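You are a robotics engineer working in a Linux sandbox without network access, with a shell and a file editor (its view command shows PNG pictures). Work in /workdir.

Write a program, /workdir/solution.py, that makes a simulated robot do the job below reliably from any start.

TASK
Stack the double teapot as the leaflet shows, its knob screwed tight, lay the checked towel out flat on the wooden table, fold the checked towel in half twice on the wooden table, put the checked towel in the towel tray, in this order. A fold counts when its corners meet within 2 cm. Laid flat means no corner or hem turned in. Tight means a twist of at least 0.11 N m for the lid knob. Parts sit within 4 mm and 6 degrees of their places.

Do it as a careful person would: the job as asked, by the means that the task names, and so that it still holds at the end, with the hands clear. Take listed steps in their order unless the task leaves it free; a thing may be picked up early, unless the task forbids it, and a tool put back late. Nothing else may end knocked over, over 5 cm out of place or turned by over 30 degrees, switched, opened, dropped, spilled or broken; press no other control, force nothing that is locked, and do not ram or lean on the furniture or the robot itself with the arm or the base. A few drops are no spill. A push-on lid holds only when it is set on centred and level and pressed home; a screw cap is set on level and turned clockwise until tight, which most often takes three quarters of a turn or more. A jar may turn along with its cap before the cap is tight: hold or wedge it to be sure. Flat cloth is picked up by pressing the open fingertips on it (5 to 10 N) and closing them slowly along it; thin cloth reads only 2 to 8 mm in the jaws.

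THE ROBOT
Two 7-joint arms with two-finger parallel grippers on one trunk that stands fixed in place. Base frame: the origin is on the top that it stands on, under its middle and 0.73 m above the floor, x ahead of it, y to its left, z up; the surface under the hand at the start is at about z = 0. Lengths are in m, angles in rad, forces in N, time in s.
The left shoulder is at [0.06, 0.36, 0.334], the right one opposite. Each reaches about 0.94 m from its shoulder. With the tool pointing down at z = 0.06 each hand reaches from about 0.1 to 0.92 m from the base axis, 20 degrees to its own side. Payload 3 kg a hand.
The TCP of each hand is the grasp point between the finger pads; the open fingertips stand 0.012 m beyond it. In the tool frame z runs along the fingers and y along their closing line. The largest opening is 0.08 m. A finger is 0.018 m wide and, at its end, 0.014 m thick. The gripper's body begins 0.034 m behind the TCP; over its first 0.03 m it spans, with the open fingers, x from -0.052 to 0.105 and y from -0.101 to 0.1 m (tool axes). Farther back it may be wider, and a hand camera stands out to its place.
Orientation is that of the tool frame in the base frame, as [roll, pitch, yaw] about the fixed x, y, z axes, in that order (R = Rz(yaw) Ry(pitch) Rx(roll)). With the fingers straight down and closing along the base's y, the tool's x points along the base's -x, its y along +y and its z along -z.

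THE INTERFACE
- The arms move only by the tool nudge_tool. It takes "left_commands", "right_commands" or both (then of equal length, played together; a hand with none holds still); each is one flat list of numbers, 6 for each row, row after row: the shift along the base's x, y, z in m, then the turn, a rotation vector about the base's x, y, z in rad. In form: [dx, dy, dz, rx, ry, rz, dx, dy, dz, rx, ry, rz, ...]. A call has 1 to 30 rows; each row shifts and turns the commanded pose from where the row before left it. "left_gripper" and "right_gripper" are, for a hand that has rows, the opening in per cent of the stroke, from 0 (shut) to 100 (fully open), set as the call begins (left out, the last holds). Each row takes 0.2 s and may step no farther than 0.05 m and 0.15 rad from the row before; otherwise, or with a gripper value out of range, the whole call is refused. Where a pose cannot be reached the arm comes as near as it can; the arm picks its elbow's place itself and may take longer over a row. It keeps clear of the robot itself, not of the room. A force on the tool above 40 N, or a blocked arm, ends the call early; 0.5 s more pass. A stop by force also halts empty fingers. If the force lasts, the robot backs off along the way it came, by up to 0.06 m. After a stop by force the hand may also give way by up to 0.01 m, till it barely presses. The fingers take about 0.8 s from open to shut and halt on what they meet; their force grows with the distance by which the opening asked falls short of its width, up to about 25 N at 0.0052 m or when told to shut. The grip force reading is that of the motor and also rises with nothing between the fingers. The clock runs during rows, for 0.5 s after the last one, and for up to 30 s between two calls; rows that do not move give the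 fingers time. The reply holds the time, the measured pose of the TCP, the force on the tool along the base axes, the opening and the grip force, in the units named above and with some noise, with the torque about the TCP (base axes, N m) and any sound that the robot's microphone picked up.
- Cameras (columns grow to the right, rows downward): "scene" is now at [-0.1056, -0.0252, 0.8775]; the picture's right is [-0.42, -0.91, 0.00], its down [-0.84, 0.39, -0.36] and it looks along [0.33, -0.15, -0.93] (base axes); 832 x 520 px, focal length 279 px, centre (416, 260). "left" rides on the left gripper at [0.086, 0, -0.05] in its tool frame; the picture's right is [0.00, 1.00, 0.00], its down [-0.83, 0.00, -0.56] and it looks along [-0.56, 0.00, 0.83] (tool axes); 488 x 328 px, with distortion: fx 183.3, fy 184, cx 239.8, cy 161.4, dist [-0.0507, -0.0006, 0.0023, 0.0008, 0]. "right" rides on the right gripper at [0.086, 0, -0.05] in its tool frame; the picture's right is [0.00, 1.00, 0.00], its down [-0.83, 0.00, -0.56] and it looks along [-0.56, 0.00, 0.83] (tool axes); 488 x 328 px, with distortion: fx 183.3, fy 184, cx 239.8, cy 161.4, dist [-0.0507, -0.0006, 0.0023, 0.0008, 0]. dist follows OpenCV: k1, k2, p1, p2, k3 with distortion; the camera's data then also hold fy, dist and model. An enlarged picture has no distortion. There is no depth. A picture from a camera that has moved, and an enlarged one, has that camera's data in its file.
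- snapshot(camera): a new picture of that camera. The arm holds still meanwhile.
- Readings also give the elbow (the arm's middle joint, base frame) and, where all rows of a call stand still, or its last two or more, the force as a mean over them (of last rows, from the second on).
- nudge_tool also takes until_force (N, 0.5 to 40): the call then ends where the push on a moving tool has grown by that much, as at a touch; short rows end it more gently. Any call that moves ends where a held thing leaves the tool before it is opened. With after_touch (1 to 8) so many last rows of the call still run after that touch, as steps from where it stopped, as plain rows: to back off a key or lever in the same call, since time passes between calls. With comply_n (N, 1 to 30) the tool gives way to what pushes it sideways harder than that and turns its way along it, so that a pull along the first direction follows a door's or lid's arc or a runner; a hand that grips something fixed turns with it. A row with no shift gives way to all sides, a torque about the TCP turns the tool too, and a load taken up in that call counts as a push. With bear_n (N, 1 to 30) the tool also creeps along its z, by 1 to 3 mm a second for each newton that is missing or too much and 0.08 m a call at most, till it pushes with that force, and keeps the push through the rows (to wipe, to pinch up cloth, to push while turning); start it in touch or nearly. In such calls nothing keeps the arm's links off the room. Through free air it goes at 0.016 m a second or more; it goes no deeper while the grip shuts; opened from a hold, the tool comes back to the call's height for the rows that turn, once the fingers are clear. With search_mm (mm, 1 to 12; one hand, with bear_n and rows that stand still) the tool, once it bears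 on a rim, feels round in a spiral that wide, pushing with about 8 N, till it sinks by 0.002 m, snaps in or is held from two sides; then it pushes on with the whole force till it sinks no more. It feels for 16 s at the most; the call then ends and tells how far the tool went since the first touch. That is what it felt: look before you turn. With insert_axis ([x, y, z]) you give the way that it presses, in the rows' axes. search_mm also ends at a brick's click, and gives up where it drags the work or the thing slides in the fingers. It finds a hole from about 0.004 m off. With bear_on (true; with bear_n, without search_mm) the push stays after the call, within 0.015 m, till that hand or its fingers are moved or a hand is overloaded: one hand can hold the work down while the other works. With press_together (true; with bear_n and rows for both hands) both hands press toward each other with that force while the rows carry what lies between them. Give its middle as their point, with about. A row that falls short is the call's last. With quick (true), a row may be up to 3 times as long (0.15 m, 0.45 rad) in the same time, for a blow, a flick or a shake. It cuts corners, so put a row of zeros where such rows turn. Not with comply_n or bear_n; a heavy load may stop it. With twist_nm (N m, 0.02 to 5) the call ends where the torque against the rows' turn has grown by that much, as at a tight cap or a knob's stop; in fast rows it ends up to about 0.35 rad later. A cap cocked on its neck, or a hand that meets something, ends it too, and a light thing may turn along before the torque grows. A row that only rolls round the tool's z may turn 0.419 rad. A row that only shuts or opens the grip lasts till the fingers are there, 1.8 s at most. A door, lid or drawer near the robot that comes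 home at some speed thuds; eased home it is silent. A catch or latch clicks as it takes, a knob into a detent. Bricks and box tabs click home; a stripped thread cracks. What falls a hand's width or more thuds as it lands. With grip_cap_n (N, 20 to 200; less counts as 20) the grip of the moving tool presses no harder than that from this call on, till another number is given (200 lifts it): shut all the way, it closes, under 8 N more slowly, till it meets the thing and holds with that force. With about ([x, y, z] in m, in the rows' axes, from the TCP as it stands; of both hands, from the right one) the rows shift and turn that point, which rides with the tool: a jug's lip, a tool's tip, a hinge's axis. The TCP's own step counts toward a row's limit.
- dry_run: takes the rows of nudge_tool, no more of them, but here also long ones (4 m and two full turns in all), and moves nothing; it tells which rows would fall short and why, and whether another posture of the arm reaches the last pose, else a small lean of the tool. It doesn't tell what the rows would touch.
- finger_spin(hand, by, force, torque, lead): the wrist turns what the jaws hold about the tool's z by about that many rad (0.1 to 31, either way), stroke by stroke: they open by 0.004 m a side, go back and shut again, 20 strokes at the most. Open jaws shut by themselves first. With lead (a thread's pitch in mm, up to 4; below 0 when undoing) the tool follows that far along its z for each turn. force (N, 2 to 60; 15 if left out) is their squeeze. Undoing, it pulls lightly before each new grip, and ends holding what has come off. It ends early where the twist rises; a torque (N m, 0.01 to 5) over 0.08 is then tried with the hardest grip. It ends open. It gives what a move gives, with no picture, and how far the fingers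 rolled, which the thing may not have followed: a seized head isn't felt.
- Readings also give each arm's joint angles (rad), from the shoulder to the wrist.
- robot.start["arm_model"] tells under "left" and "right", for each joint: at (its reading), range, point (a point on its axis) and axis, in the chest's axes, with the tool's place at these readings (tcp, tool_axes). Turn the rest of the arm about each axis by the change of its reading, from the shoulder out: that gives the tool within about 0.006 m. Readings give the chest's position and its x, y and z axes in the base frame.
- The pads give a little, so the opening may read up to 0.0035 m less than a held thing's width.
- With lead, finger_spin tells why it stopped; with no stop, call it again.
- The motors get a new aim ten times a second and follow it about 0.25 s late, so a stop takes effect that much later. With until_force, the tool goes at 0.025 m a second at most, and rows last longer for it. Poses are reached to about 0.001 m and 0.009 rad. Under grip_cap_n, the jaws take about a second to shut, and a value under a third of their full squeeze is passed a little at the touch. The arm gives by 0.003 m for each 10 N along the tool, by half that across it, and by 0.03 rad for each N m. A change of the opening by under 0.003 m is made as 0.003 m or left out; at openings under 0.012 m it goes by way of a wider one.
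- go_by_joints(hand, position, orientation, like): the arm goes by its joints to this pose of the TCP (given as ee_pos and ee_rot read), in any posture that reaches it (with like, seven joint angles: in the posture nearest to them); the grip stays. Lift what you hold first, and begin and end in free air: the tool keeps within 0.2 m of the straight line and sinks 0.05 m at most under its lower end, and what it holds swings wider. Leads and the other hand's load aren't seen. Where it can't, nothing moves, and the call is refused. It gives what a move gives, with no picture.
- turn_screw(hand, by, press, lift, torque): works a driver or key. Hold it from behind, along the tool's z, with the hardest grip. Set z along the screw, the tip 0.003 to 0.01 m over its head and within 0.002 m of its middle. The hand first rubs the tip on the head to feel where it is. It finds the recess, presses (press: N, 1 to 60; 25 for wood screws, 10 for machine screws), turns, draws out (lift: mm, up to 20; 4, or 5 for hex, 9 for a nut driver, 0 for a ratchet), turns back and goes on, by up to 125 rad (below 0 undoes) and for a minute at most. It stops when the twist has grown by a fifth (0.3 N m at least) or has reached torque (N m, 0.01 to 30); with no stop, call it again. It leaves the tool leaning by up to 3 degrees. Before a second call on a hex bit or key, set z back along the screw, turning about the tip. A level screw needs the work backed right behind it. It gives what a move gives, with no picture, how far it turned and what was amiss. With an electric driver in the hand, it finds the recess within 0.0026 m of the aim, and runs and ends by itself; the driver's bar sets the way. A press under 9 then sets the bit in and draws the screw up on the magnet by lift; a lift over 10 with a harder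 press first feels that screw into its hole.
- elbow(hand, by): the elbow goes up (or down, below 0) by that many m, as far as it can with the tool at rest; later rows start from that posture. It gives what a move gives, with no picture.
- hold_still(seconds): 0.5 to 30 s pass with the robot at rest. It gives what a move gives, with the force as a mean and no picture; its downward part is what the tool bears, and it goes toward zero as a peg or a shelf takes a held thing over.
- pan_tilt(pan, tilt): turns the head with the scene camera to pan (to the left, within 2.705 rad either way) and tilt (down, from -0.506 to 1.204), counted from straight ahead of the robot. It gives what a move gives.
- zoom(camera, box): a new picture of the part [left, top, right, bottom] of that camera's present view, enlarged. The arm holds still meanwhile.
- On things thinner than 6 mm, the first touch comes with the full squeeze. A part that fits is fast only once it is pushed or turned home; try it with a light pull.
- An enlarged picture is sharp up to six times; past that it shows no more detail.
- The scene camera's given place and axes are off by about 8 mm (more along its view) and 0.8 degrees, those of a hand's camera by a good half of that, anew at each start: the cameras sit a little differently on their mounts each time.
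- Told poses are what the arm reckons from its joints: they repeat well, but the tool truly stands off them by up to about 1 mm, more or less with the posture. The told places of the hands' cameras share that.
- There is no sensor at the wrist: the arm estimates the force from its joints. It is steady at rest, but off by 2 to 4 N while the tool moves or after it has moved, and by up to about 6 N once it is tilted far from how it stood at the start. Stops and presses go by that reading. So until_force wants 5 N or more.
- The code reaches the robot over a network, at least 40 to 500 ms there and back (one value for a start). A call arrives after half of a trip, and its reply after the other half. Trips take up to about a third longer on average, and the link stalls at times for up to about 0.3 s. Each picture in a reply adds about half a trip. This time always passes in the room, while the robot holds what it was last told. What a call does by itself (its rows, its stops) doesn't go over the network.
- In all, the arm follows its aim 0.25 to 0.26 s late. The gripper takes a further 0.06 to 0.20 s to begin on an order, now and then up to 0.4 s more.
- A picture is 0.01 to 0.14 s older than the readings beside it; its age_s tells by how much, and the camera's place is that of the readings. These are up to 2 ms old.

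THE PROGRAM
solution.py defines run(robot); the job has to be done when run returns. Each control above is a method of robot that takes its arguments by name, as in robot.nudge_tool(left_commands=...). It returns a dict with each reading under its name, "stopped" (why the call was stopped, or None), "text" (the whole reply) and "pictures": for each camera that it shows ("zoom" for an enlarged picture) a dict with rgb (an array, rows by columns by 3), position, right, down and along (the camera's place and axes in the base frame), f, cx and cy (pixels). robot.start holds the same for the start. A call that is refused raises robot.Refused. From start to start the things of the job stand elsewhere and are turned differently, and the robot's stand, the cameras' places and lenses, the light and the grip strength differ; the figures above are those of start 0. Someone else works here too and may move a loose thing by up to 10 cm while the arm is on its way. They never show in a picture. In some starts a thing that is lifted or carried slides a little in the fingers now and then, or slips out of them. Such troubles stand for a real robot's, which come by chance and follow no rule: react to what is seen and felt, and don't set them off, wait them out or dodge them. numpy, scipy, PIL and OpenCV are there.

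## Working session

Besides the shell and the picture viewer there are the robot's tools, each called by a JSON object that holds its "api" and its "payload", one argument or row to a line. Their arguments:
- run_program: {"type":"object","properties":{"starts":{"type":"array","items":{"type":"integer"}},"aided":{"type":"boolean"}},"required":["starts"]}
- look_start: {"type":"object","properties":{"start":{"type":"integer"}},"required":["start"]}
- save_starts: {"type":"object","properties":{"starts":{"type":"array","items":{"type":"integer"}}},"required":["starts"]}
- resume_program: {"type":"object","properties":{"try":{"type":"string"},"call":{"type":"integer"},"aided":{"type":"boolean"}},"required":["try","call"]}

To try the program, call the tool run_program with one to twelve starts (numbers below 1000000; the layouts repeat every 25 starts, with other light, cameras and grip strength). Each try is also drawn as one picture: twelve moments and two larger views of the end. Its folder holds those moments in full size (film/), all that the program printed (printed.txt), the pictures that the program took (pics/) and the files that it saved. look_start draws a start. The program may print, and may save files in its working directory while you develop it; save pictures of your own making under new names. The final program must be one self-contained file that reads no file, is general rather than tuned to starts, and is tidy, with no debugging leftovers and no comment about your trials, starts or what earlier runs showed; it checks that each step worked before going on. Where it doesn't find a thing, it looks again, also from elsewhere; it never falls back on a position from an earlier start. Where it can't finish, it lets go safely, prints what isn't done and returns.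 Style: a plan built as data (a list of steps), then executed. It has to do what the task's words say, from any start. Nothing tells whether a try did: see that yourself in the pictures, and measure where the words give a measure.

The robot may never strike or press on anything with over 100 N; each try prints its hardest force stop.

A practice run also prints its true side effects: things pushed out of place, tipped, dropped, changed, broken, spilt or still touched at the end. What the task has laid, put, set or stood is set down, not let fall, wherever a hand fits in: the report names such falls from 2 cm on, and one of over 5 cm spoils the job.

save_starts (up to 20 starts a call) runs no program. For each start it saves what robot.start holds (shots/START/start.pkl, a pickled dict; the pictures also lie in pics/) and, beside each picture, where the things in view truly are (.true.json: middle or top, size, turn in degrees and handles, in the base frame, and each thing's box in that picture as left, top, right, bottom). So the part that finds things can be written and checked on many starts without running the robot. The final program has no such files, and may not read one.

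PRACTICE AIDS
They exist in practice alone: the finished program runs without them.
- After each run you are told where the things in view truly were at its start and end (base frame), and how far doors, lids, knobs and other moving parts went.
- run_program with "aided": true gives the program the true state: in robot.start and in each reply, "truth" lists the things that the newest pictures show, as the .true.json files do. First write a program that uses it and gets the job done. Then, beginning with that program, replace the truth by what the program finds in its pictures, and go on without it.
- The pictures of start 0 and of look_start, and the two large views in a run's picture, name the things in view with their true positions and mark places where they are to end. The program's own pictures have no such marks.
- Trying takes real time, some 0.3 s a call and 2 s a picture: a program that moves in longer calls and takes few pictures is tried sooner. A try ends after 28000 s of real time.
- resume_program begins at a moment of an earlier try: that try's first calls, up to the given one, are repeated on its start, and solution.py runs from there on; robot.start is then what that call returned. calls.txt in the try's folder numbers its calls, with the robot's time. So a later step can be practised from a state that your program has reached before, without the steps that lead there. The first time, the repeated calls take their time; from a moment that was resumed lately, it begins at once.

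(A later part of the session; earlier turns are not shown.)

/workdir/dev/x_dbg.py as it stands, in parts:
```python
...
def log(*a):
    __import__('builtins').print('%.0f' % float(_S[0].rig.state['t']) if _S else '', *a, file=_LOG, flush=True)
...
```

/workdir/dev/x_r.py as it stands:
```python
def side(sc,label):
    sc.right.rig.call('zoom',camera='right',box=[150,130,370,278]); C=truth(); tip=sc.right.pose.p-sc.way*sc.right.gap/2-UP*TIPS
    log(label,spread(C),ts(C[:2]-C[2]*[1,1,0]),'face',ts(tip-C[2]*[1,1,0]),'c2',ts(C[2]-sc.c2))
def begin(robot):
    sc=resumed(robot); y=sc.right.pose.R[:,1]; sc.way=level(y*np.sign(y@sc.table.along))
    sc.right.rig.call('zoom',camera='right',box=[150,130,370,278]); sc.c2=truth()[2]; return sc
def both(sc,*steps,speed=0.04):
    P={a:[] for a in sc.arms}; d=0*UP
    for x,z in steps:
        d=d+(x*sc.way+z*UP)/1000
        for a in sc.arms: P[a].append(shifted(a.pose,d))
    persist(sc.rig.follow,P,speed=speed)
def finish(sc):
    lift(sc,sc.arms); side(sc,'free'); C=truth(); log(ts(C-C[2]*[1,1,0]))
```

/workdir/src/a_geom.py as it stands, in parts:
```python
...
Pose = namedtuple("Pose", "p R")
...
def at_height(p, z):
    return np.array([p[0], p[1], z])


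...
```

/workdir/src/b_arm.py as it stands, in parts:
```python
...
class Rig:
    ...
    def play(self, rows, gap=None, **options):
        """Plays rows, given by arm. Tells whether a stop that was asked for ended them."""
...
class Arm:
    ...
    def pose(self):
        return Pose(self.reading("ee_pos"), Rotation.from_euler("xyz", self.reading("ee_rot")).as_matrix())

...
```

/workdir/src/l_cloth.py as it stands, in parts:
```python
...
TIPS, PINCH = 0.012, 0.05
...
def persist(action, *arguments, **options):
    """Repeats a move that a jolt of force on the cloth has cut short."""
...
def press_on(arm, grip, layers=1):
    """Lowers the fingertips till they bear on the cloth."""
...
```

```bash
cd /workdir && cat dev/x_r.py && cat dev/x_t.py && cat mx && cat dev/points.txt && cat dev/x_tr.py
```

```text
def side(sc,label):
    sc.right.rig.call('zoom',camera='right',box=[150,130,370,278]); C=truth(); tip=sc.right.pose.p-sc.way*sc.right.gap/2-UP*TIPS
    log(label,spread(C),ts(C[:2]-C[2]*[1,1,0]),'face',ts(tip-C[2]*[1,1,0]),'c2',ts(C[2]-sc.c2))
def begin(robot):
    sc=resumed(robot); y=sc.right.pose.R[:,1]; sc.way=level(y*np.sign(y@sc.table.along))
    sc.right.rig.call('zoom',camera='right',box=[150,130,370,278]); sc.c2=truth()[2]; return sc
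def both(sc,*steps,speed=0.04):
    P={a:[] for a in sc.arms}; d=0*UP
    for x,z in steps:
        d=d+(x*sc.way+z*UP)/1000
        for a in sc.arms: P[a].append(shifted(a.pose,d))
    persist(sc.rig.follow,P,speed=speed)
def finish(sc):
    lift(sc,sc.arms); side(sc,'free'); C=truth(); log(ts(C-C[2]*[1,1,0]))
# ---- towel harness
_L={0: [0.5923, 0.0338, 0.3231], 1: [0.6083, -0.0785, 0.3212], 2: [0.4851, -0.0084, 0.3271], 3: [0.6003, -0.0188, 0.306], 4: [0.6047, 0.0371, 0.3303], 5: [0.4834, -0.0389, 0.3798], 6: [0.6394, 0.0254, 0.3905], 7: [0.5347, 0.0123, 0.3251], 8: [0.5367, -0.0232, 0.3087], 9: [0.5669, 0.0525, 0.3565], 10: [0.557, -0.0549, 0.3454], 11: [0.5328, 0.0478, 0.3874], 12: [0.5755, 0.0202, 0.2984], 13: [0.6123, 0.01, 0.343], 14: [0.4835, -0.0402, 0.3624], 15: [0.6558, 0.0258, 0.3743], 16: [0.6169, -0.0519, 0.2944], 17: [0.5571, -0.0508, 0.3551], 18: [0.5583, -0.0457, 0.3456], 19: [0.5971, -0.0014, 0.3179], 20: [0.5279, -0.0221, 0.2838], 21: [0.4845, 0.0264, 0.3851], 22: [0.5513, -0.0948, 0.3177], 23: [0.4846, 0.0174, 0.3115], 24: [0.5566, -0.0557, 0.3205]}
def which(robot): return min(_L,key=lambda s:np.linalg.norm(np.array(_L[s])-robot.start['left_ee_pos']))
def ts(p):
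    T=_S[0].table; return str(np.round(np.asarray(p)@np.array([T.along,T.out,UP]).T*1000).astype(int).tolist()).replace(' ','')
def truth(): return np.array(_TR['checked towel']['own_corners'])
def spread(C): return int(1000*max(norm(a-b) for a in C for b in C))
def _look(r,sc,*a):
    m='%.4f %s mis %.0f c%d'%(sc.outline.area,np.round(1000*sides_of(r)).astype(int),1000*sc.outline.misfit(r),_N[0])
    if 'checked towel' in _TR:
        C=truth(); A=sc.outline.area
        if A>0.09: m+=' open %s top %s z %s'%(_TR['checked towel']['lies_open'],_TR['checked towel']['top_z'],(1000*C[[0,3],2]).astype(int))
        elif norm(C[0]-C[1])<0.08 and norm(C[0]-C[3])>0.2: m+=' F1 %s %s hem %s'%(ts(C[0]-C[1]),ts(C[3]-C[2]),ts(r[:2].mean(0)-C.mean(0)))
        elif spread(C)<250: m+=' F2 %d %s z%.0f'%(spread(C),ts(C-getattr(sc,'corner',C.mean(0))*[1,1,0]),1000*_TR['checked towel']['top_z'])
    if sc.outline.area>0.075 or 'F' in m or sc.outline.area<0.05: log('  see',m)
_wrap('look_at_towel',_look)
_wrap('pinch',lambda r,sc,g,*a:log('  pinch',*['%s %.1f %s'%(a.name[0],1000*a.gap,a.noted) for a in g]))
def note(g):
    for a in g: a.noted='(F%.0f z%.1f)'%(a.reading('wrist_force')[2],1000*(a.pose.p[2]-g[a].p[2]))
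_wrap('slide',lambda r,sc,a,p:log('  slide',ts(p[1].p-p[0].p),ts(p[2].p-p[1].p)))
def peek(a): a.rig.call('zoom',camera=a.name,box=[120,110,360,271])
def quick_survey(sc):
    PARTS.clear(); survey(sc); T=sc.table
    if 0: log('edge err %.0f facing %.1f'%(1000*(T.edge-np.array(_TR['wooden table']['top'])@T.out-0.395),np.degrees(T.facing)+90-_TR['wooden table']['yaw']),'tray',sc.tray is not None and ts(sc.tray.p-at_height(_TR['towel tray'].get('top',_TR['towel tray'].get('centre')),0)),'leaflet',sc.leaflet is not None)
    sc.right.go(within_reach(sc.right,Pose(at_height(sc.right.pose.p,0.3),sc.right.pose.R))); sc.things=finished_stack(sc)
def fake_scene(robot,n=None):
    """scene from the truth of start n (< 25); calibrates the camera unless an earlier run did"""
    n=which(robot) if n is None else n; w=_W[n%25]; sc=Scene(robot); sc.n=n; P=lambda k,z=0,a=0:Pose(at_height(w[k],z),turned(rad(w[k][2]+a)))
    tb=sc.table=Table.__new__(Table); f=rad(w['table'][2]-90); tb.facing=f; tb.out,tb.along=heading(f),heading(f-np.pi/2); tb.edge=P('table').p@tb.out+0.395
    sc.board=P('board',0,-90); l=P('leaflet',0,-90); sc.leaflet=shifted(l,l.R@[0.0965,0,0]); sc.tray=P('tray'); k=P('kettle',BOARD_TOP); sc.things[KETTLE]=shifted(k,0.0017*k.R[:,0])
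    if n in _M: sc.right.mount,sc.right.wood=np.array(_M[n][0]),np.array(_M[n][1])
    else:
        sc.travel(sc.left,PARKED,gap=STROKE); sc.travel(sc.right,overhead(sc,in_lane(sc,0.25,0)),gap=STROKE); look(sc.right); calibrate(sc)
        __import__('json').dump([sc.right.mount.tolist(),sc.right.wood.tolist()],open('mount.json','w'))
        sc.right.go(within_reach(sc.right,Pose(at_height(sc.right.pose.p,0.3),sc.right.pose.R)))
    for kind in HANDLING: sc.things[kind]=seat_of(kind,sc.things)
    sc.towel=in_lane(sc,0.2,0); return sc
def tiny(sc,at=None,r=0.2):
    P=getattr(sc,'cam',None) or sc.rig.call('snapshot',camera='scene')['pictures']['scene']; sc.cam=P
    d=(sc.towel if at is None else at)-np.array(P['position']); z=d@P['along']; u=P['f']*(d@P['right'])/z+P['cx']; v=P['f']*(d@P['down'])/z+P['cy']; r=P['f']*r/z
    sc.rig.call('zoom',camera='scene',box=[int(x) for x in (max(u-1.6*r,0),max(v-r,0),u+1.6*r,v+r)]); return truth()
def resumed(robot,back=0.14):
    n,name=_R[min(_R,key=lambda t:abs(t-robot.start['t']))]; sc=fake_scene(robot,n); sc.towel=in_lane(sc,back,0); log('from',name); return sc
def state(sc,label,arm=None):
    C=tiny(sc,r=0.16); o=getattr(sc,'origin',None)
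    if o is None: o=sc.origin=C[0]*[1,1,0]
    log('  ',label,spread(C),ts(C-o)); return C
def packet(robot,n):
    sc=fake_scene(robot,n); sc.towel=in_lane(sc,0.14,0); return sc
def shove(sc,arm,start,way,steps,gap,cam=None,label='push',z=0.0005):
    cam=way if cam is None else cam
    grip=max((grip_at(start,cam*s) for s in (1,-1)),key=lambda g:-abs(arm.roll(g)))
    sc.travel(arm,shifted(grip,UP*0.03),gap=gap); press_on(arm,grip,0); arm.nudge(UP*z,1)
    for d in steps:
        persist(arm.go,shifted(arm.pose,way*d),speed=0.03); state(sc,label)
    peek(arm)
    arm.go(shifted(arm.pose,-way*0.008),within_reach(arm,shifted(arm.pose,UP*0.05-way*0.008)),speed=0.1)
def rel(sc,label,o=None):
    C=tiny(sc,r=0.2); log('  ',label,ts(C-(sc.right.pose.p*[1,1,0] if o is None else o))); return C
_wrap('scoop',lambda r,sc,k,g,*a:log('  scoop',*['%s %.1f %s'%(a.name[0],1000*a.gap,a.noted) for a in g]))
def seen(sc,corner):
    sc.corner=corner
    if 'checked towel' in _TR: C=truth(); log('  corner',ts(C[2:]-corner),'held',ts(C[:2]-sc.right.pose.p))
def stage(sc,label):
    if label not in STAGES: return
    sc.right.rig.call('zoom',camera='right',box=[0,30,488,358-30]) if label in('held','up','down','free') else peek(sc.right)
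    if 'checked towel' in _TR: C=truth(); o=getattr(sc,'corner',C[2]*[1,1,0]); log('  ',label,spread(C),ts(C-o),'tcp',ts(min(sc.arms,key=lambda a:norm(a.pose.p-o)).pose.p-o))
def probe(sc,label):
    if not getattr(sc,'probing',0): return
    sc.right.rig.call('zoom',camera='right',box=[60,70,420,312]); C=truth()
    log('  ',label,ts(C-sc.base),'F%.0f z%.1f'%(sc.right.reading('wrist_force')[2],1000*(sc.right.pose.p[2]-TIPS)))
STAGES=('held',)
#!/bin/bash
cd /workdir; python dev/gen.py; ./mk dev/x_dbg.py dev/x_state.py dev/x_t.py "$@" dev/x_e.py
095:6:29 095:1:48 095:13:29
100:31:299
108:31:329
112:112:249 112:105:249 112:119:254 112:104:297
095:5:39 095:12:40
def tr(p):
    sc=_S[0]; x=sc.tray.R[:,0]*np.sign(sc.tray.R[:,0]@sc.table.along); return str((1000*(p-sc.tray.p)@np.array([x,np.cross(UP,x),UP]).T).round().astype(int).tolist()).replace(' ','')
_stage0=stage
def stage(sc,label):
    _stage0(sc,label)
    if sc.tray is not None and 'checked towel' in _TR and label.split()[0] in ('scooped','up','in','put','free'):
        C=truth(); log(' ',label,spread(C),*(('c2',tr(C[2])) if label in('free',) else ()),*(('t%.0f'%(1000*_TR['checked towel']['top_z']),) if label=='put' else ()))
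```

```bash
cd /workdir && cat src/a_geom.py src/b_arm.py src/g_scene.py src/k_outline.py
```

```text
import contextlib
import itertools
from collections import namedtuple

import cv2
import numpy as np
from scipy.ndimage import gaussian_filter1d, minimum_filter1d
from scipy.optimize import least_squares
from scipy.spatial import cKDTree
from scipy.spatial.transform import Rotation

# ---------------------------------------------------------------- geometry

UP = np.array([0.0, 0.0, 1.0])
Pose = namedtuple("Pose", "p R")
rad = np.radians


class Trouble(Exception):
    """A step did not work out and may be tried again."""


class Undone(Trouble):
    """What an earlier step achieved no longer holds."""


def norm(v):
    return np.linalg.norm(v, axis=-1)


def unit(v):
    v = np.asarray(v, float)
    return v / np.maximum(norm(v), 1e-12)[..., None]


def wrap(angle):
    return (angle + np.pi) % (2 * np.pi) - np.pi


def heading(angle):
    angle = np.asarray(angle, float)
    return np.stack([np.cos(angle), np.sin(angle), 0 * angle], -1)


def bearing(v):
    return np.arctan2(v[..., 1], v[..., 0])


def at_height(p, z):
    return np.array([p[0], p[1], z])


def level(v):
    return unit(at_height(v, 0))


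def leaning(direction, angle):
    return np.sin(angle) * direction - np.cos(angle) * UP


def turn(rotvec):
    return Rotation.from_rotvec(rotvec).as_matrix()


def turned(angle):
    return turn(UP * angle)


def rotvec(R):
    return Rotation.from_matrix(R).as_rotvec()


def angle_between(a, b):
    return np.arctan2(norm(np.cross(a, b)), np.dot(a, b))


def swing(a, b):
    """The least rotation that takes direction a to direction b."""
    return turn(unit(np.cross(a, b)) * angle_between(a, b))


def tool_rot(yaw, pointing=-UP):
    """Tool axes with the camera side toward yaw, leaned so that the fingers point as given."""
    c, s = np.cos(yaw), np.sin(yaw)
    return swing(-UP, pointing) @ np.array([[c, s, 0], [s, -c, 0], [0, 0, -1.0]])


def tool_yaw(R):
    return bearing(swing(R[:, 2], -UP) @ R[:, 0])


def compose(a, b):
    return Pose(a.p + a.R @ b.p, a.R @ b.R)


def inverse(a):
    return Pose(-a.R.T @ a.p, a.R.T)


def shifted(pose, by):
    return Pose(pose.p + by, pose.R)


def about(pose, pivot, R):
    """The pose turned about a point, with both the point and the turn given in its own frame."""
    return compose(pose, Pose(pivot - R @ pivot, R))


def carry(pose, points):
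    return pose.p + np.asarray(points) @ pose.R.T


# ---------------------------------------------------------------- arms

UPPER_ARM, FOREARM, WRIST_BACK, WRIST_SIDE = 0.3266, 0.3928, 0.207, 0.088
STROKE = 0.08


class Rig:
    """The robot with its latest readings."""

    def __init__(self, robot):
        self.robot = robot
        self.state = dict(robot.start)
        self.left, self.right = Arm(self, "left", rad(135)), Arm(self, "right", rad(225))

    def call(self, control, **arguments):
        reply = getattr(self.robot, control)(**arguments)
        self.state.update(reply)
        return reply

    def play(self, rows, gap=None, **options):
        """Plays rows, given by arm. Tells whether a stop that was asked for ended them."""
        count = len(next(iter(rows.values())))
        for part in np.array_split(np.arange(count), (count + 29) // 30):
            arguments = dict(options)
            for arm, own in rows.items():
                arguments[arm.name + "_commands"] = np.asarray(own, float)[part].ravel().tolist()
                if gap is not None:
                    arguments[arm.name + "_gripper"] = float(np.clip(100 * gap / STROKE, 0, 100))
            stopped = self.call("nudge_tool", **arguments)["stopped"]
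            if stopped and ("as was asked" in stopped or "by the amount" in stopped):
                return True
            if stopped:
                raise Trouble(stopped)
        return False

    def follow(self, paths, speed=0.22, **options):
        """Moves arms together through their poses, easing in and out at each."""
        rows = {arm: [] for arm in paths}
        last = {arm: arm.pose for arm in paths}
        for goals in zip(*paths.values()):
            legs = {arm: arm.leg(last[arm], goal) for arm, goal in zip(paths, goals)}
            for arm, own in paced(legs, speed).items():
                rows[arm] += own
            last = dict(zip(paths, goals))
        self.play(rows, **options)
        for arm, goal in last.items():
            if norm(arm.pose.p - goal.p) > 0.015:
                raise Trouble("the %s arm falls short" % arm.name)

    def allows(self, paths):
        """Asks the robot whether its arms could go through these poses."""
        rows = {arm.name + "_commands": np.ravel([row_between(a, b) for a, b in zip([arm.pose] + poses, poses)]).tolist()
                for arm, poses in paths.items()}
        return not any("fall short" in key for key in self.robot.dry_run(**rows))


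def row_between(a, b):
    return np.r_[b.p - a.p, rotvec(b.R @ a.R.T)]


def paced(legs, speed):
    """Rows for legs (functions from 0..1 to poses) that start and end slowly."""
    effort = 0.0
    for leg in legs.values():
        poses = [leg(u) for u in np.linspace(0, 1, 9)]
        steps = np.array([row_between(a, b) for a, b in zip(poses, poses[1:])])
        effort = max(effort, 8 * norm(steps[:, :3]).max() / (0.2 * speed), 8 * norm(steps[:, 3:]).max() / 0.14)
    for count in itertools.count(1):
        shares = np.minimum(0.5 * np.minimum(np.arange(1, count + 1), np.arange(count, 0, -1)), 1.0)
        if shares.sum() >= effort:
            break
    marks = np.r_[0, np.cumsum(shares) / shares.sum()]
    poses = {arm: [leg(u) for u in marks] for arm, leg in legs.items()}
    return {arm: [row_between(a, b) for a, b in zip(own, own[1:])] for arm, own in poses.items()}


class Arm:
    def __init__(self, rig, name, middle_yaw):
        self.rig, self.name, self.middle_yaw = rig, name, middle_yaw
        self.shoulder = np.array(rig.state["chest position"]) + rig.state["arm_model"][name]["point"][0]
        self.mount, self.wood, self.load = np.zeros(6), None, None

    def reading(self, key):
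        return np.array(self.rig.state[self.name + "_" + key], float)

    @property
    def pose(self):
        return Pose(self.reading("ee_pos"), Rotation.from_euler("xyz", self.reading("ee_rot")).as_matrix())

    @property
    def gap(self):
        return float(self.reading("finger_gap"))

    def azimuth(self, p):
        return bearing(p - self.shoulder)

    def radius(self, p):
        return norm((p - self.shoulder)[:2])

    def roll(self, pose):
        """How far the last joint stands from the middle of its range."""
        return wrap(tool_yaw(pose.R) - self.azimuth(pose.p) - self.middle_yaw)

    def joints(self, pose):
        """Elbow and wrist for a pose, and how far the wrist is from the shoulder."""
        outward = unit(np.cross(pose.R[:, 2], heading(self.azimuth(pose.p) - np.pi / 2))) * -1
        wrist = pose.p - WRIST_BACK * pose.R[:, 2] - WRIST_SIDE * outward
        span, along = norm(wrist - self.shoulder), unit(wrist - self.shoulder)
        run = min((UPPER_ARM ** 2 - FOREARM ** 2 + span ** 2) / (2 * span), UPPER_ARM)
        rise = np.sqrt(max(UPPER_ARM ** 2 - run ** 2, 0))
        return self.shoulder + run * along + rise * unit(UP - along[2] * along), wrist, span

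    def strain(self, pose):
        """1 where the arm would be stretched too far, -1 where it would be cramped or its elbow swing far back, else 0."""
        elbow, _, span = self.joints(pose)
        return int(span > 0.712) - int(span < 0.215 or (elbow - self.shoulder) @ heading(self.azimuth(pose.p)) < -0.165)

    def reaches(self, pose):
        return not self.strain(pose) and abs(self.roll(pose)) < rad(152)

    def leg(self, a, b):
        """The way between two poses: straight if short, else round the shoulder."""
        start, sweep = self.azimuth(a.p), wrap(self.azimuth(b.p) - self.azimuth(a.p))
        yaw, spin = tool_yaw(a.R), sweep + self.roll(b) - self.roll(a)
        near = min(self.radius(a.p), self.radius(b.p))
        curved = self.radius((a.p + b.p) / 2) < min(near, 0.36) - 0.01

        def pose_at(u):
            p = a.p + u * (b.p - a.p)
            if curved:
                reach = self.radius(a.p) + u * (self.radius(b.p) - self.radius(a.p))
                p = at_height(self.shoulder + reach * heading(start + u * sweep), p[2])
            return Pose(p, tool_rot(yaw + u * spin, unit((1 - u) * a.R[:, 2] + u * b.R[:, 2])))

        return pose_at

    def go(self, *poses, **options):
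        return self.rig.follow({self: poses}, **options)

    def nudge(self, by, count=1, spin=0.0, rest=0, **options):
        rows = [np.r_[np.asarray(by) / count, UP * spin / count]] * count + [np.zeros(6)] * rest
        return self.rig.play({self: rows}, **options)

    def set_gap(self, gap):
        self.nudge(0 * UP, gap=gap)
        return self.gap


# ---------------------------------------------------------------- what stands where, and ways round it

def box_distance(points, low, high):
    beyond = np.maximum(low - points, points - high)
    return norm(np.maximum(beyond, 0)) + np.minimum(beyond.max(-1), 0)


def segment_distance(points, a, b):
    share = np.clip((points - a) @ (b - a) / ((b - a) @ (b - a) + 1e-12), 0, 1)
    return norm(points - a - share[:, None] * (b - a))


def within_reach(arm, pose):
    """The pose, drawn toward the shoulder or pushed from it till the arm reaches it."""
    step = -0.008 * arm.strain(pose) * heading(arm.azimuth(pose.p))
    for _ in range(40):
        if not arm.strain(pose):
            break
        pose = shifted(pose, step)
    return pose


class Scene:
    """The robot and all that it knows of the table."""

    def __init__(self, robot):
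        self.rig = Rig(robot)
        self.left, self.right = self.arms = self.rig.left, self.rig.right
        self.table = self.board = self.leaflet = self.tray = self.towel = self.outline = None
        self.things, self.stacked = {}, [KETTLE]

    def obstacles(self, things=None, without=()):
        """Points on all that stands on the table."""
        things = self.things if things is None else things
        solids = [(pose, kind.solid) for kind, pose in things.items() if kind not in without]
        solids += [(self.leaflet, LEAFLET_SOLID), (self.tray, TRAY_RIM)]
        return np.vstack([-UP] + [carry(pose, points) for pose, points in solids if pose is not None])

    def off_board(self, points):
        """How far points are outside the board's outline."""
        if self.board is None:
            return np.ones(points.shape[:-1])
        return box_distance(carry(inverse(self.board), points)[..., :2], -BOARD_HALF, BOARD_HALF)

    def headroom(self, tool, gap):
        """How far the fingers, and the rest of the hand, are above table and board."""
        corners = carry(tool, np.array([box(*corner) for corner in hand_boxes(gap)]))
        heights = (corners[..., 2] - BOARD_TOP * (self.off_board(corners) < 0.003)).min(1)
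        return heights[:4].min(), heights[4:].min()

    def room(self, arm, tool, gap, points):
        """The least distance from the hand and the arm to the points."""
        elbow, wrist, _ = arm.joints(tool)
        knuckle = tool.p - WRIST_BACK * tool.R[:, 2]
        links = min(segment_distance(points, a, b).min() - radius
                    for a, b, radius in ((knuckle, wrist, 0.065), (wrist, elbow, 0.07), (elbow, arm.shoulder, 0.08)))
        local = carry(inverse(tool), points[norm(points - tool.p) < 0.25])
        hand = box_distance(local[:, None], *hand_boxes(gap).transpose(1, 0, 2)).min(initial=0.1)
        return min(links, hand, wrist[2] - 0.08, self.headroom(tool, gap)[1])

    def travel(self, arm, goal, **options):
        """Moves the arm to the goal by the lowest way that is clear, also for what it holds."""
        points, gap = self.obstacles(), max(arm.gap, options.get("gap", 0))
        tree, ways = cKDTree(points), []

        def room(tool):
            held = 1.0 if arm.load is None else tree.query(carry(compose(tool, arm.load.pose), arm.load.kind.solid))[0].min()
            return min(held, self.room(arm, tool, gap, points))

        start = arm.pose
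        ends = [(end.p, 0.7 * room(end) - 0.001) for end in (start, goal)]
        for height in (0, 0.12, 0.17, 0.22, 0.27, 0.32, 0.38):
            stops = [within_reach(arm, Pose(at_height(end.p, height), end.R)) for end in (start, goal) if height > end.p[2] + 0.01] + [goal]
            poses = [arm.leg(a, b)(u) for a, b in zip([start] + stops, stops)
                     for u in np.linspace(0, 1, 3 + int(norm(b.p - a.p) / 0.02 + abs(arm.roll(b) - arm.roll(a)) / 0.2))]
            slack = min(room(pose) - min([0.02] + [least + 0.15 * norm(pose.p - p) for p, least in ends]) for pose in poses)
            ways.append((slack, stops))
            if slack >= 0:
                break
        slack, stops = best(ways)[0]
        if slack < -0.012:
            raise Trouble("no clear way for the %s arm" % arm.name)
        arm.go(*stops, **options)


# ---------------------------------------------------------------- seeing the towel

LONG, SHORT = 0.392, 0.292
STEP = 0.002


class Outline:
    """The towel's border, anticlockwise in even steps, as far as a view shows it."""

    def __init__(self, view, middle, reach, colour="cloth", cell=0.0015, height=0.003):
        axis = np.arange(-reach, reach, cell)
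        points = at_height(middle, height) + np.stack(np.meshgrid(axis, axis, [0.0]), -1)[:, :, 0]
        checks = grown(view.paint("check", points), -0.002 / cell)
        mask = view.paint(colour, points) & grown(checks, 0.03 / cell)
        for cells in (-1, 3, -5, 3):
            mask = grown(mask, cells)
        mask = largest(mask)
        if mask.sum() * cell ** 2 < 0.001:
            raise Trouble("the towel is not in view")
        border = max(cv2.findContours(mask.astype(np.uint8), cv2.RETR_EXTERNAL, cv2.CHAIN_APPROX_NONE)[0], key=len)[::-1, 0]
        line = gaussian_filter1d(points[border[:, 1], border[:, 0]] * [1, 1, 0], 0.002 / cell, axis=0, mode="wrap")
        run = np.r_[0, np.cumsum(norm(np.diff(line, axis=0)))]
        picks = np.searchsorted(run, np.arange(0, run[-1], STEP))
        clear = grown(np.pad(view.sees(points)[1:-1, 1:-1], 1), -0.005 / cell)
        self.points, self.seen = line[picks], clear[border[picks, 1], border[picks, 0]]
        self.area, self.middle = cv2.contourArea(border) * cell ** 2, points[mask].mean(0) * [1, 1, 0]

    def between(self, first, last):
        return np.roll(self.points, -first, 0)[:(last - first) % len(self.points)]

    def tip(self, index, near=4, far=20):
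        """The corner near a point of the border: where the lines of its two legs, from near to far steps off, cross."""
        legs = [np.array_split(self.points[(index + side * np.arange(near, far)) % len(self.points)], 2) for side in (1, -1)]
        (a, u), (b, v) = [(np.vstack(leg).mean(0), unit(leg[1].mean(0) - leg[0].mean(0))) for leg in legs]
        crossing = np.cross(u, v)[2]
        return a + u * np.cross(b - a, v)[2] / crossing if crossing > 0.5 else self.points[index]

    def blunt(self, corner):
        """How much of a corner is missing."""
        return norm(self.points - self.tip(norm(self.points - corner).argmin(), 14, 40)).min()

    def farthest(self, direction):
        return int(np.where(self.seen, self.points @ direction, -np.inf).argmax())

    def corners(self):
        """Where the border turns sharply outward."""
        ahead, behind = (unit(np.roll(self.points, -side * 18, 0) - self.points) for side in (1, -1))
        angles = np.arctan2(np.cross(ahead, behind)[:, 2], (ahead * behind).sum(1)) % (2 * np.pi)
        return np.flatnonzero((angles == minimum_filter1d(angles, 36, mode="wrap")) & (angles < rad(118)) & self.seen)

    def corner_near(self, point):
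        tips = [self.tip(index) for index in self.corners()]
        if not tips or norm(tips - point).min() > 0.04:
            raise Trouble("a corner of the towel is not where it should be")
        return tips[norm(tips - point).argmin()]

    def hems(self):
        """The short sides that lie stretched out, smoothest first, each as its two corners in clockwise order."""
        found = []
        for first, last in itertools.permutations(self.corners(), 2):
            ends, points = np.array([self.tip(last), self.tip(first)]), self.between(first, last)
            roughness = np.median(np.abs(np.cross(unit(ends[1] - ends[0]), points - ends[0])[:, 2]))
            if abs(norm(ends[1] - ends[0]) - SHORT) < 0.025 and roughness < 0.006:
                found.append((roughness + 0.3 * abs(norm(ends[1] - ends[0]) - SHORT), ends))
        return [ends for _, ends in sorted(found, key=lambda hem: hem[0])]

    def quadrangle(self, along):
        """The four corners, anticlockwise from the one that lies back along the direction and to its right."""
        angle = rad(cv2.minAreaRect(self.points[:, :2].astype(np.float32))[2])
        angle = bearing(along) + wrap(4 * (angle - bearing(along))) / 4
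        return np.array([self.tip(self.farthest(heading(angle + rad(45 + 90 * i)))) for i in (2, 3, 0, 1)])

    def misfit(self, corners):
        """How far the border is from the figure with these corners, and the corners from the border."""
        sides = np.min([segment_distance(self.points, a, b) for a, b in zip(corners, np.roll(corners, 1, 0))], axis=0)
        return max(sides.max(), cKDTree(self.points).query(corners)[0].max())

    def still_lies(self, arm, point):
        """Whether the arm's camera shows cloth and bare table round the point where the outline has them."""
        spots = at_height(point, 0.003) + sheet([-0.07, -0.07, 0], [0.14, 0, 0], [0, 0.14, 0], 0.005)
        view, border = look(arm, spots), self.points[:, :2].astype(np.float32)
        spots = spots[view.sees(spots)]
        depths = np.array([cv2.pointPolygonTest(border, spot[:2].tolist(), True) for spot in spots])
        bare = view.paint("wood", spots)
        return (bare & (depths > 0.008)).sum() + (view.paint("check", spots) & (depths < -0.022)).sum() < 10


def sides_of(corners):
    """The lengths of a quadrangle's sides, from its first corner on."""
    return norm(np.roll(corners, -1, 0) - corners)


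def corner_in_view(arm, near):
    """A corner of the towel that lies on the table, as the arm's camera sees it from where it is."""
    spots = at_height(near, 0.003) + sheet([-0.06, -0.06, 0], [0.12, 0, 0], [0, 0.12, 0], 0.01)
    return Outline(look(arm, spots), near, 0.07, "cool").corner_near(near)


def see_towel(scene, reach=0.25):
    """The towel's whole outline from above; also looks for it where it is not expected."""
    table = scene.table
    scene.travel(scene.left, PARKED, gap=STROKE)
    places = [scene.towel + a * table.along + b * table.out for a, b in ((0, 0), (-0.2, 0), (0.1, -0.15))]
    for height in (0.24 + reach / 2, 0.46, 0.46, 0.46):
        scene.travel(scene.right, overhead(scene, scene.towel, height), gap=STROKE)
        view = look_at_patch(scene, scene.towel, reach, reach)
        try:
            outline = Outline(view, scene.towel, 1.4 * reach)
        except Trouble:
            places.append(places.pop(0))
            scene.towel, reach = places[0], 0.35
            continue
        scene.towel, reach = outline.middle, max(reach, 0.3)
        if outline.seen.all():
            return outline
    raise Trouble("the towel is not wholly in view")
```

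```bash
cd /workdir && cat > dev/x_e.py <<'E'
def run(robot):
    sc=begin(robot); way=sc.way; arms=sc.arms
    side(sc,'end')
    sc.rig.play({a:[np.r_[way*0.066/8,0,0,0]]*4 for a in arms},gap=0.066)
    side(sc,'open')
    both(sc,(-10,0),(0,40))
    sc.rig.play({a:[np.r_[-way*0.047/4,0,0,0]]*4 for a in arms},gap=0)
    both(sc,(0,-30))
    for a in arms:
        press_on(a,Pose(at_height(a.pose.p,TIPS+0.003),a.pose.R),4); log(a.name,a.pose.p[2]-TIPS)
    side(sc,'pin')
    for g in (0.02,0.04,0.06,0.08):
        persist(sc.rig.play,{a:[np.r_[way*0.005,0,0,0]]*2 for a in arms},gap=g); side(sc,'g%.2f'%g)
    finish(sc)
E
./mx dev/x_r.py; cat dev/last; cat sm
```

```text
#!/bin/bash
# last N scale RUN... : montage of the last N pictures of each run folder
n=$1; sc=$2; shift 2; f=""
for r in "$@"; do for d in /workdir/runs/${r}*; do f="$f $(ls $d/pics/*.png | tail -$n)"; done; done
G=${G:-0.8} python /workdir/dev/mont.py /workdir/pics/m0.png ${C:-$n} $sc $f
#!/bin/bash
# sm RUN [width]: compact logs
/workdir/lg $1 ${2:-140} | grep -v "spike" | sed 's/ (F[-0-9]* z[-0-9.]*)//g; s/ the towel out flat//; s/the towel //g; s/ open \([0-9.]*\) top / o\1 t/; s/  */ /g; s/ok the c[0-9]* that.*tight c/STACK c/; s/ok things.* screw c/STACK c/;s/TROUBLE/!!/; s/ hem \[[-0-9,]*\]//; s/see 0\./see ./' | grep -v "^[0-9]* ok [a-z]* c[0-9]*$" | awk '/^--/{printf "\n%s: ",substr($2,10); next}{sub(/^[0-9]+ /,""); printf "%s; ",$0}'; echo
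```

{"api": "resume_program", "payload": {
  "try": "112_start112",
  "call": 249,
  "aided": true
}}

```text
start 112: the program ran to its end; ended at 432 s after 20 calls; force stops 0; side effects: none; picture: runs/116_start112/film.png
truly, at the start (base frame, m): enamel kettle middle [0.558, -0.316, 0.06], turned 45.0 degrees; enamel teapot middle [0.698, -0.502, 0.046], turned -126.0 degrees; tea strainer middle [0.82, -0.277, 0.032], turned 147.0 degrees; teapot lid middle [0.857, -0.382, 0.02], turned -89.0 degrees; knob collar middle [0.572, -0.047, 0.004], turned 131.0 degrees; lid knob middle [0.718, -0.18, 0.01], turned -179.0 degrees; checked towel middle [0.315, -0.086, 0.01], its own corners [[0.502, -0.074, 0.001], [0.3, 0.113, 0.001], [0.312, -0.094, 0.013], [0.313, -0.292, 0.002]], 59% lying open; wooden table top [0.265, -0.251, 0.0], turned 135.0 degrees; towel tray top [0.144, 0.168, 0.004], turned 121.0 degrees; drying board middle [0.622, -0.339, 0.005], turned 135.0 degrees; teapot leaflet middle [0.463, -0.617, 0.133], turned 135.0 degrees
truly, at the end (base frame, m): enamel kettle middle [0.559, -0.315, 0.06], turned 45.0 degrees; enamel teapot middle [0.56, -0.313, 0.142], turned 43.0 degrees; checked towel middle [0.445, -0.051, 0.004], its own corners [[0.436, -0.178, 0.001], [0.453, -0.172, 0.006], [0.428, -0.162, 0.001], [0.423, -0.152, 0.001]], 29% lying open; wooden table top [0.265, -0.251, 0.0], turned 135.0 degrees; towel tray top [0.144, 0.168, 0.004], turned 121.0 degrees; drying board middle [0.622, -0.339, 0.005], turned 135.0 degrees; towel tray middle [0.144, 0.168, 0.015], turned 121.0 degrees
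```

```bash
cd /workdir && cat runs/116_start112/log.txt | cut -c1-160; C=4 dev/last 8 0.8 116
```

```text
411 from 112:112:249
411 end 65 [[-59,9,15],[-59,7,28]] face [-60,19,14] c2 [0,0,0]
414 open 58 [[-57,6,13],[-23,11,18]] face [-60,18,14] c2 [1,1,0]
422 left 0.0045000000000000005
425 right 0.005999999999999998
425 pin 69 [[-66,4,21],[-18,11,22]] face [-84,17,6] c2 [2,2,0]
426 g0.02 65 [[-63,-4,20],[-16,9,23]] face [-96,14,6] c2 [13,5,0]
428 g0.04 52 [[-49,-6,19],[-16,8,23]] face [-101,15,6] c2 [18,4,0]
429 g0.06 59 [[-33,-2,17],[24,10,6]] face [-107,14,6] c2 [25,5,1]
430 g0.08 36 [[17,-6,4],[25,11,8]] face [-114,14,6] c2 [32,5,0]
432 free 36 [[17,-6,1],[25,11,6]] face [-113,14,55] c2 [31,4,0]
432 [[17,-6,1],[25,11,6],[0,0,1],[-11,4,1]]
```

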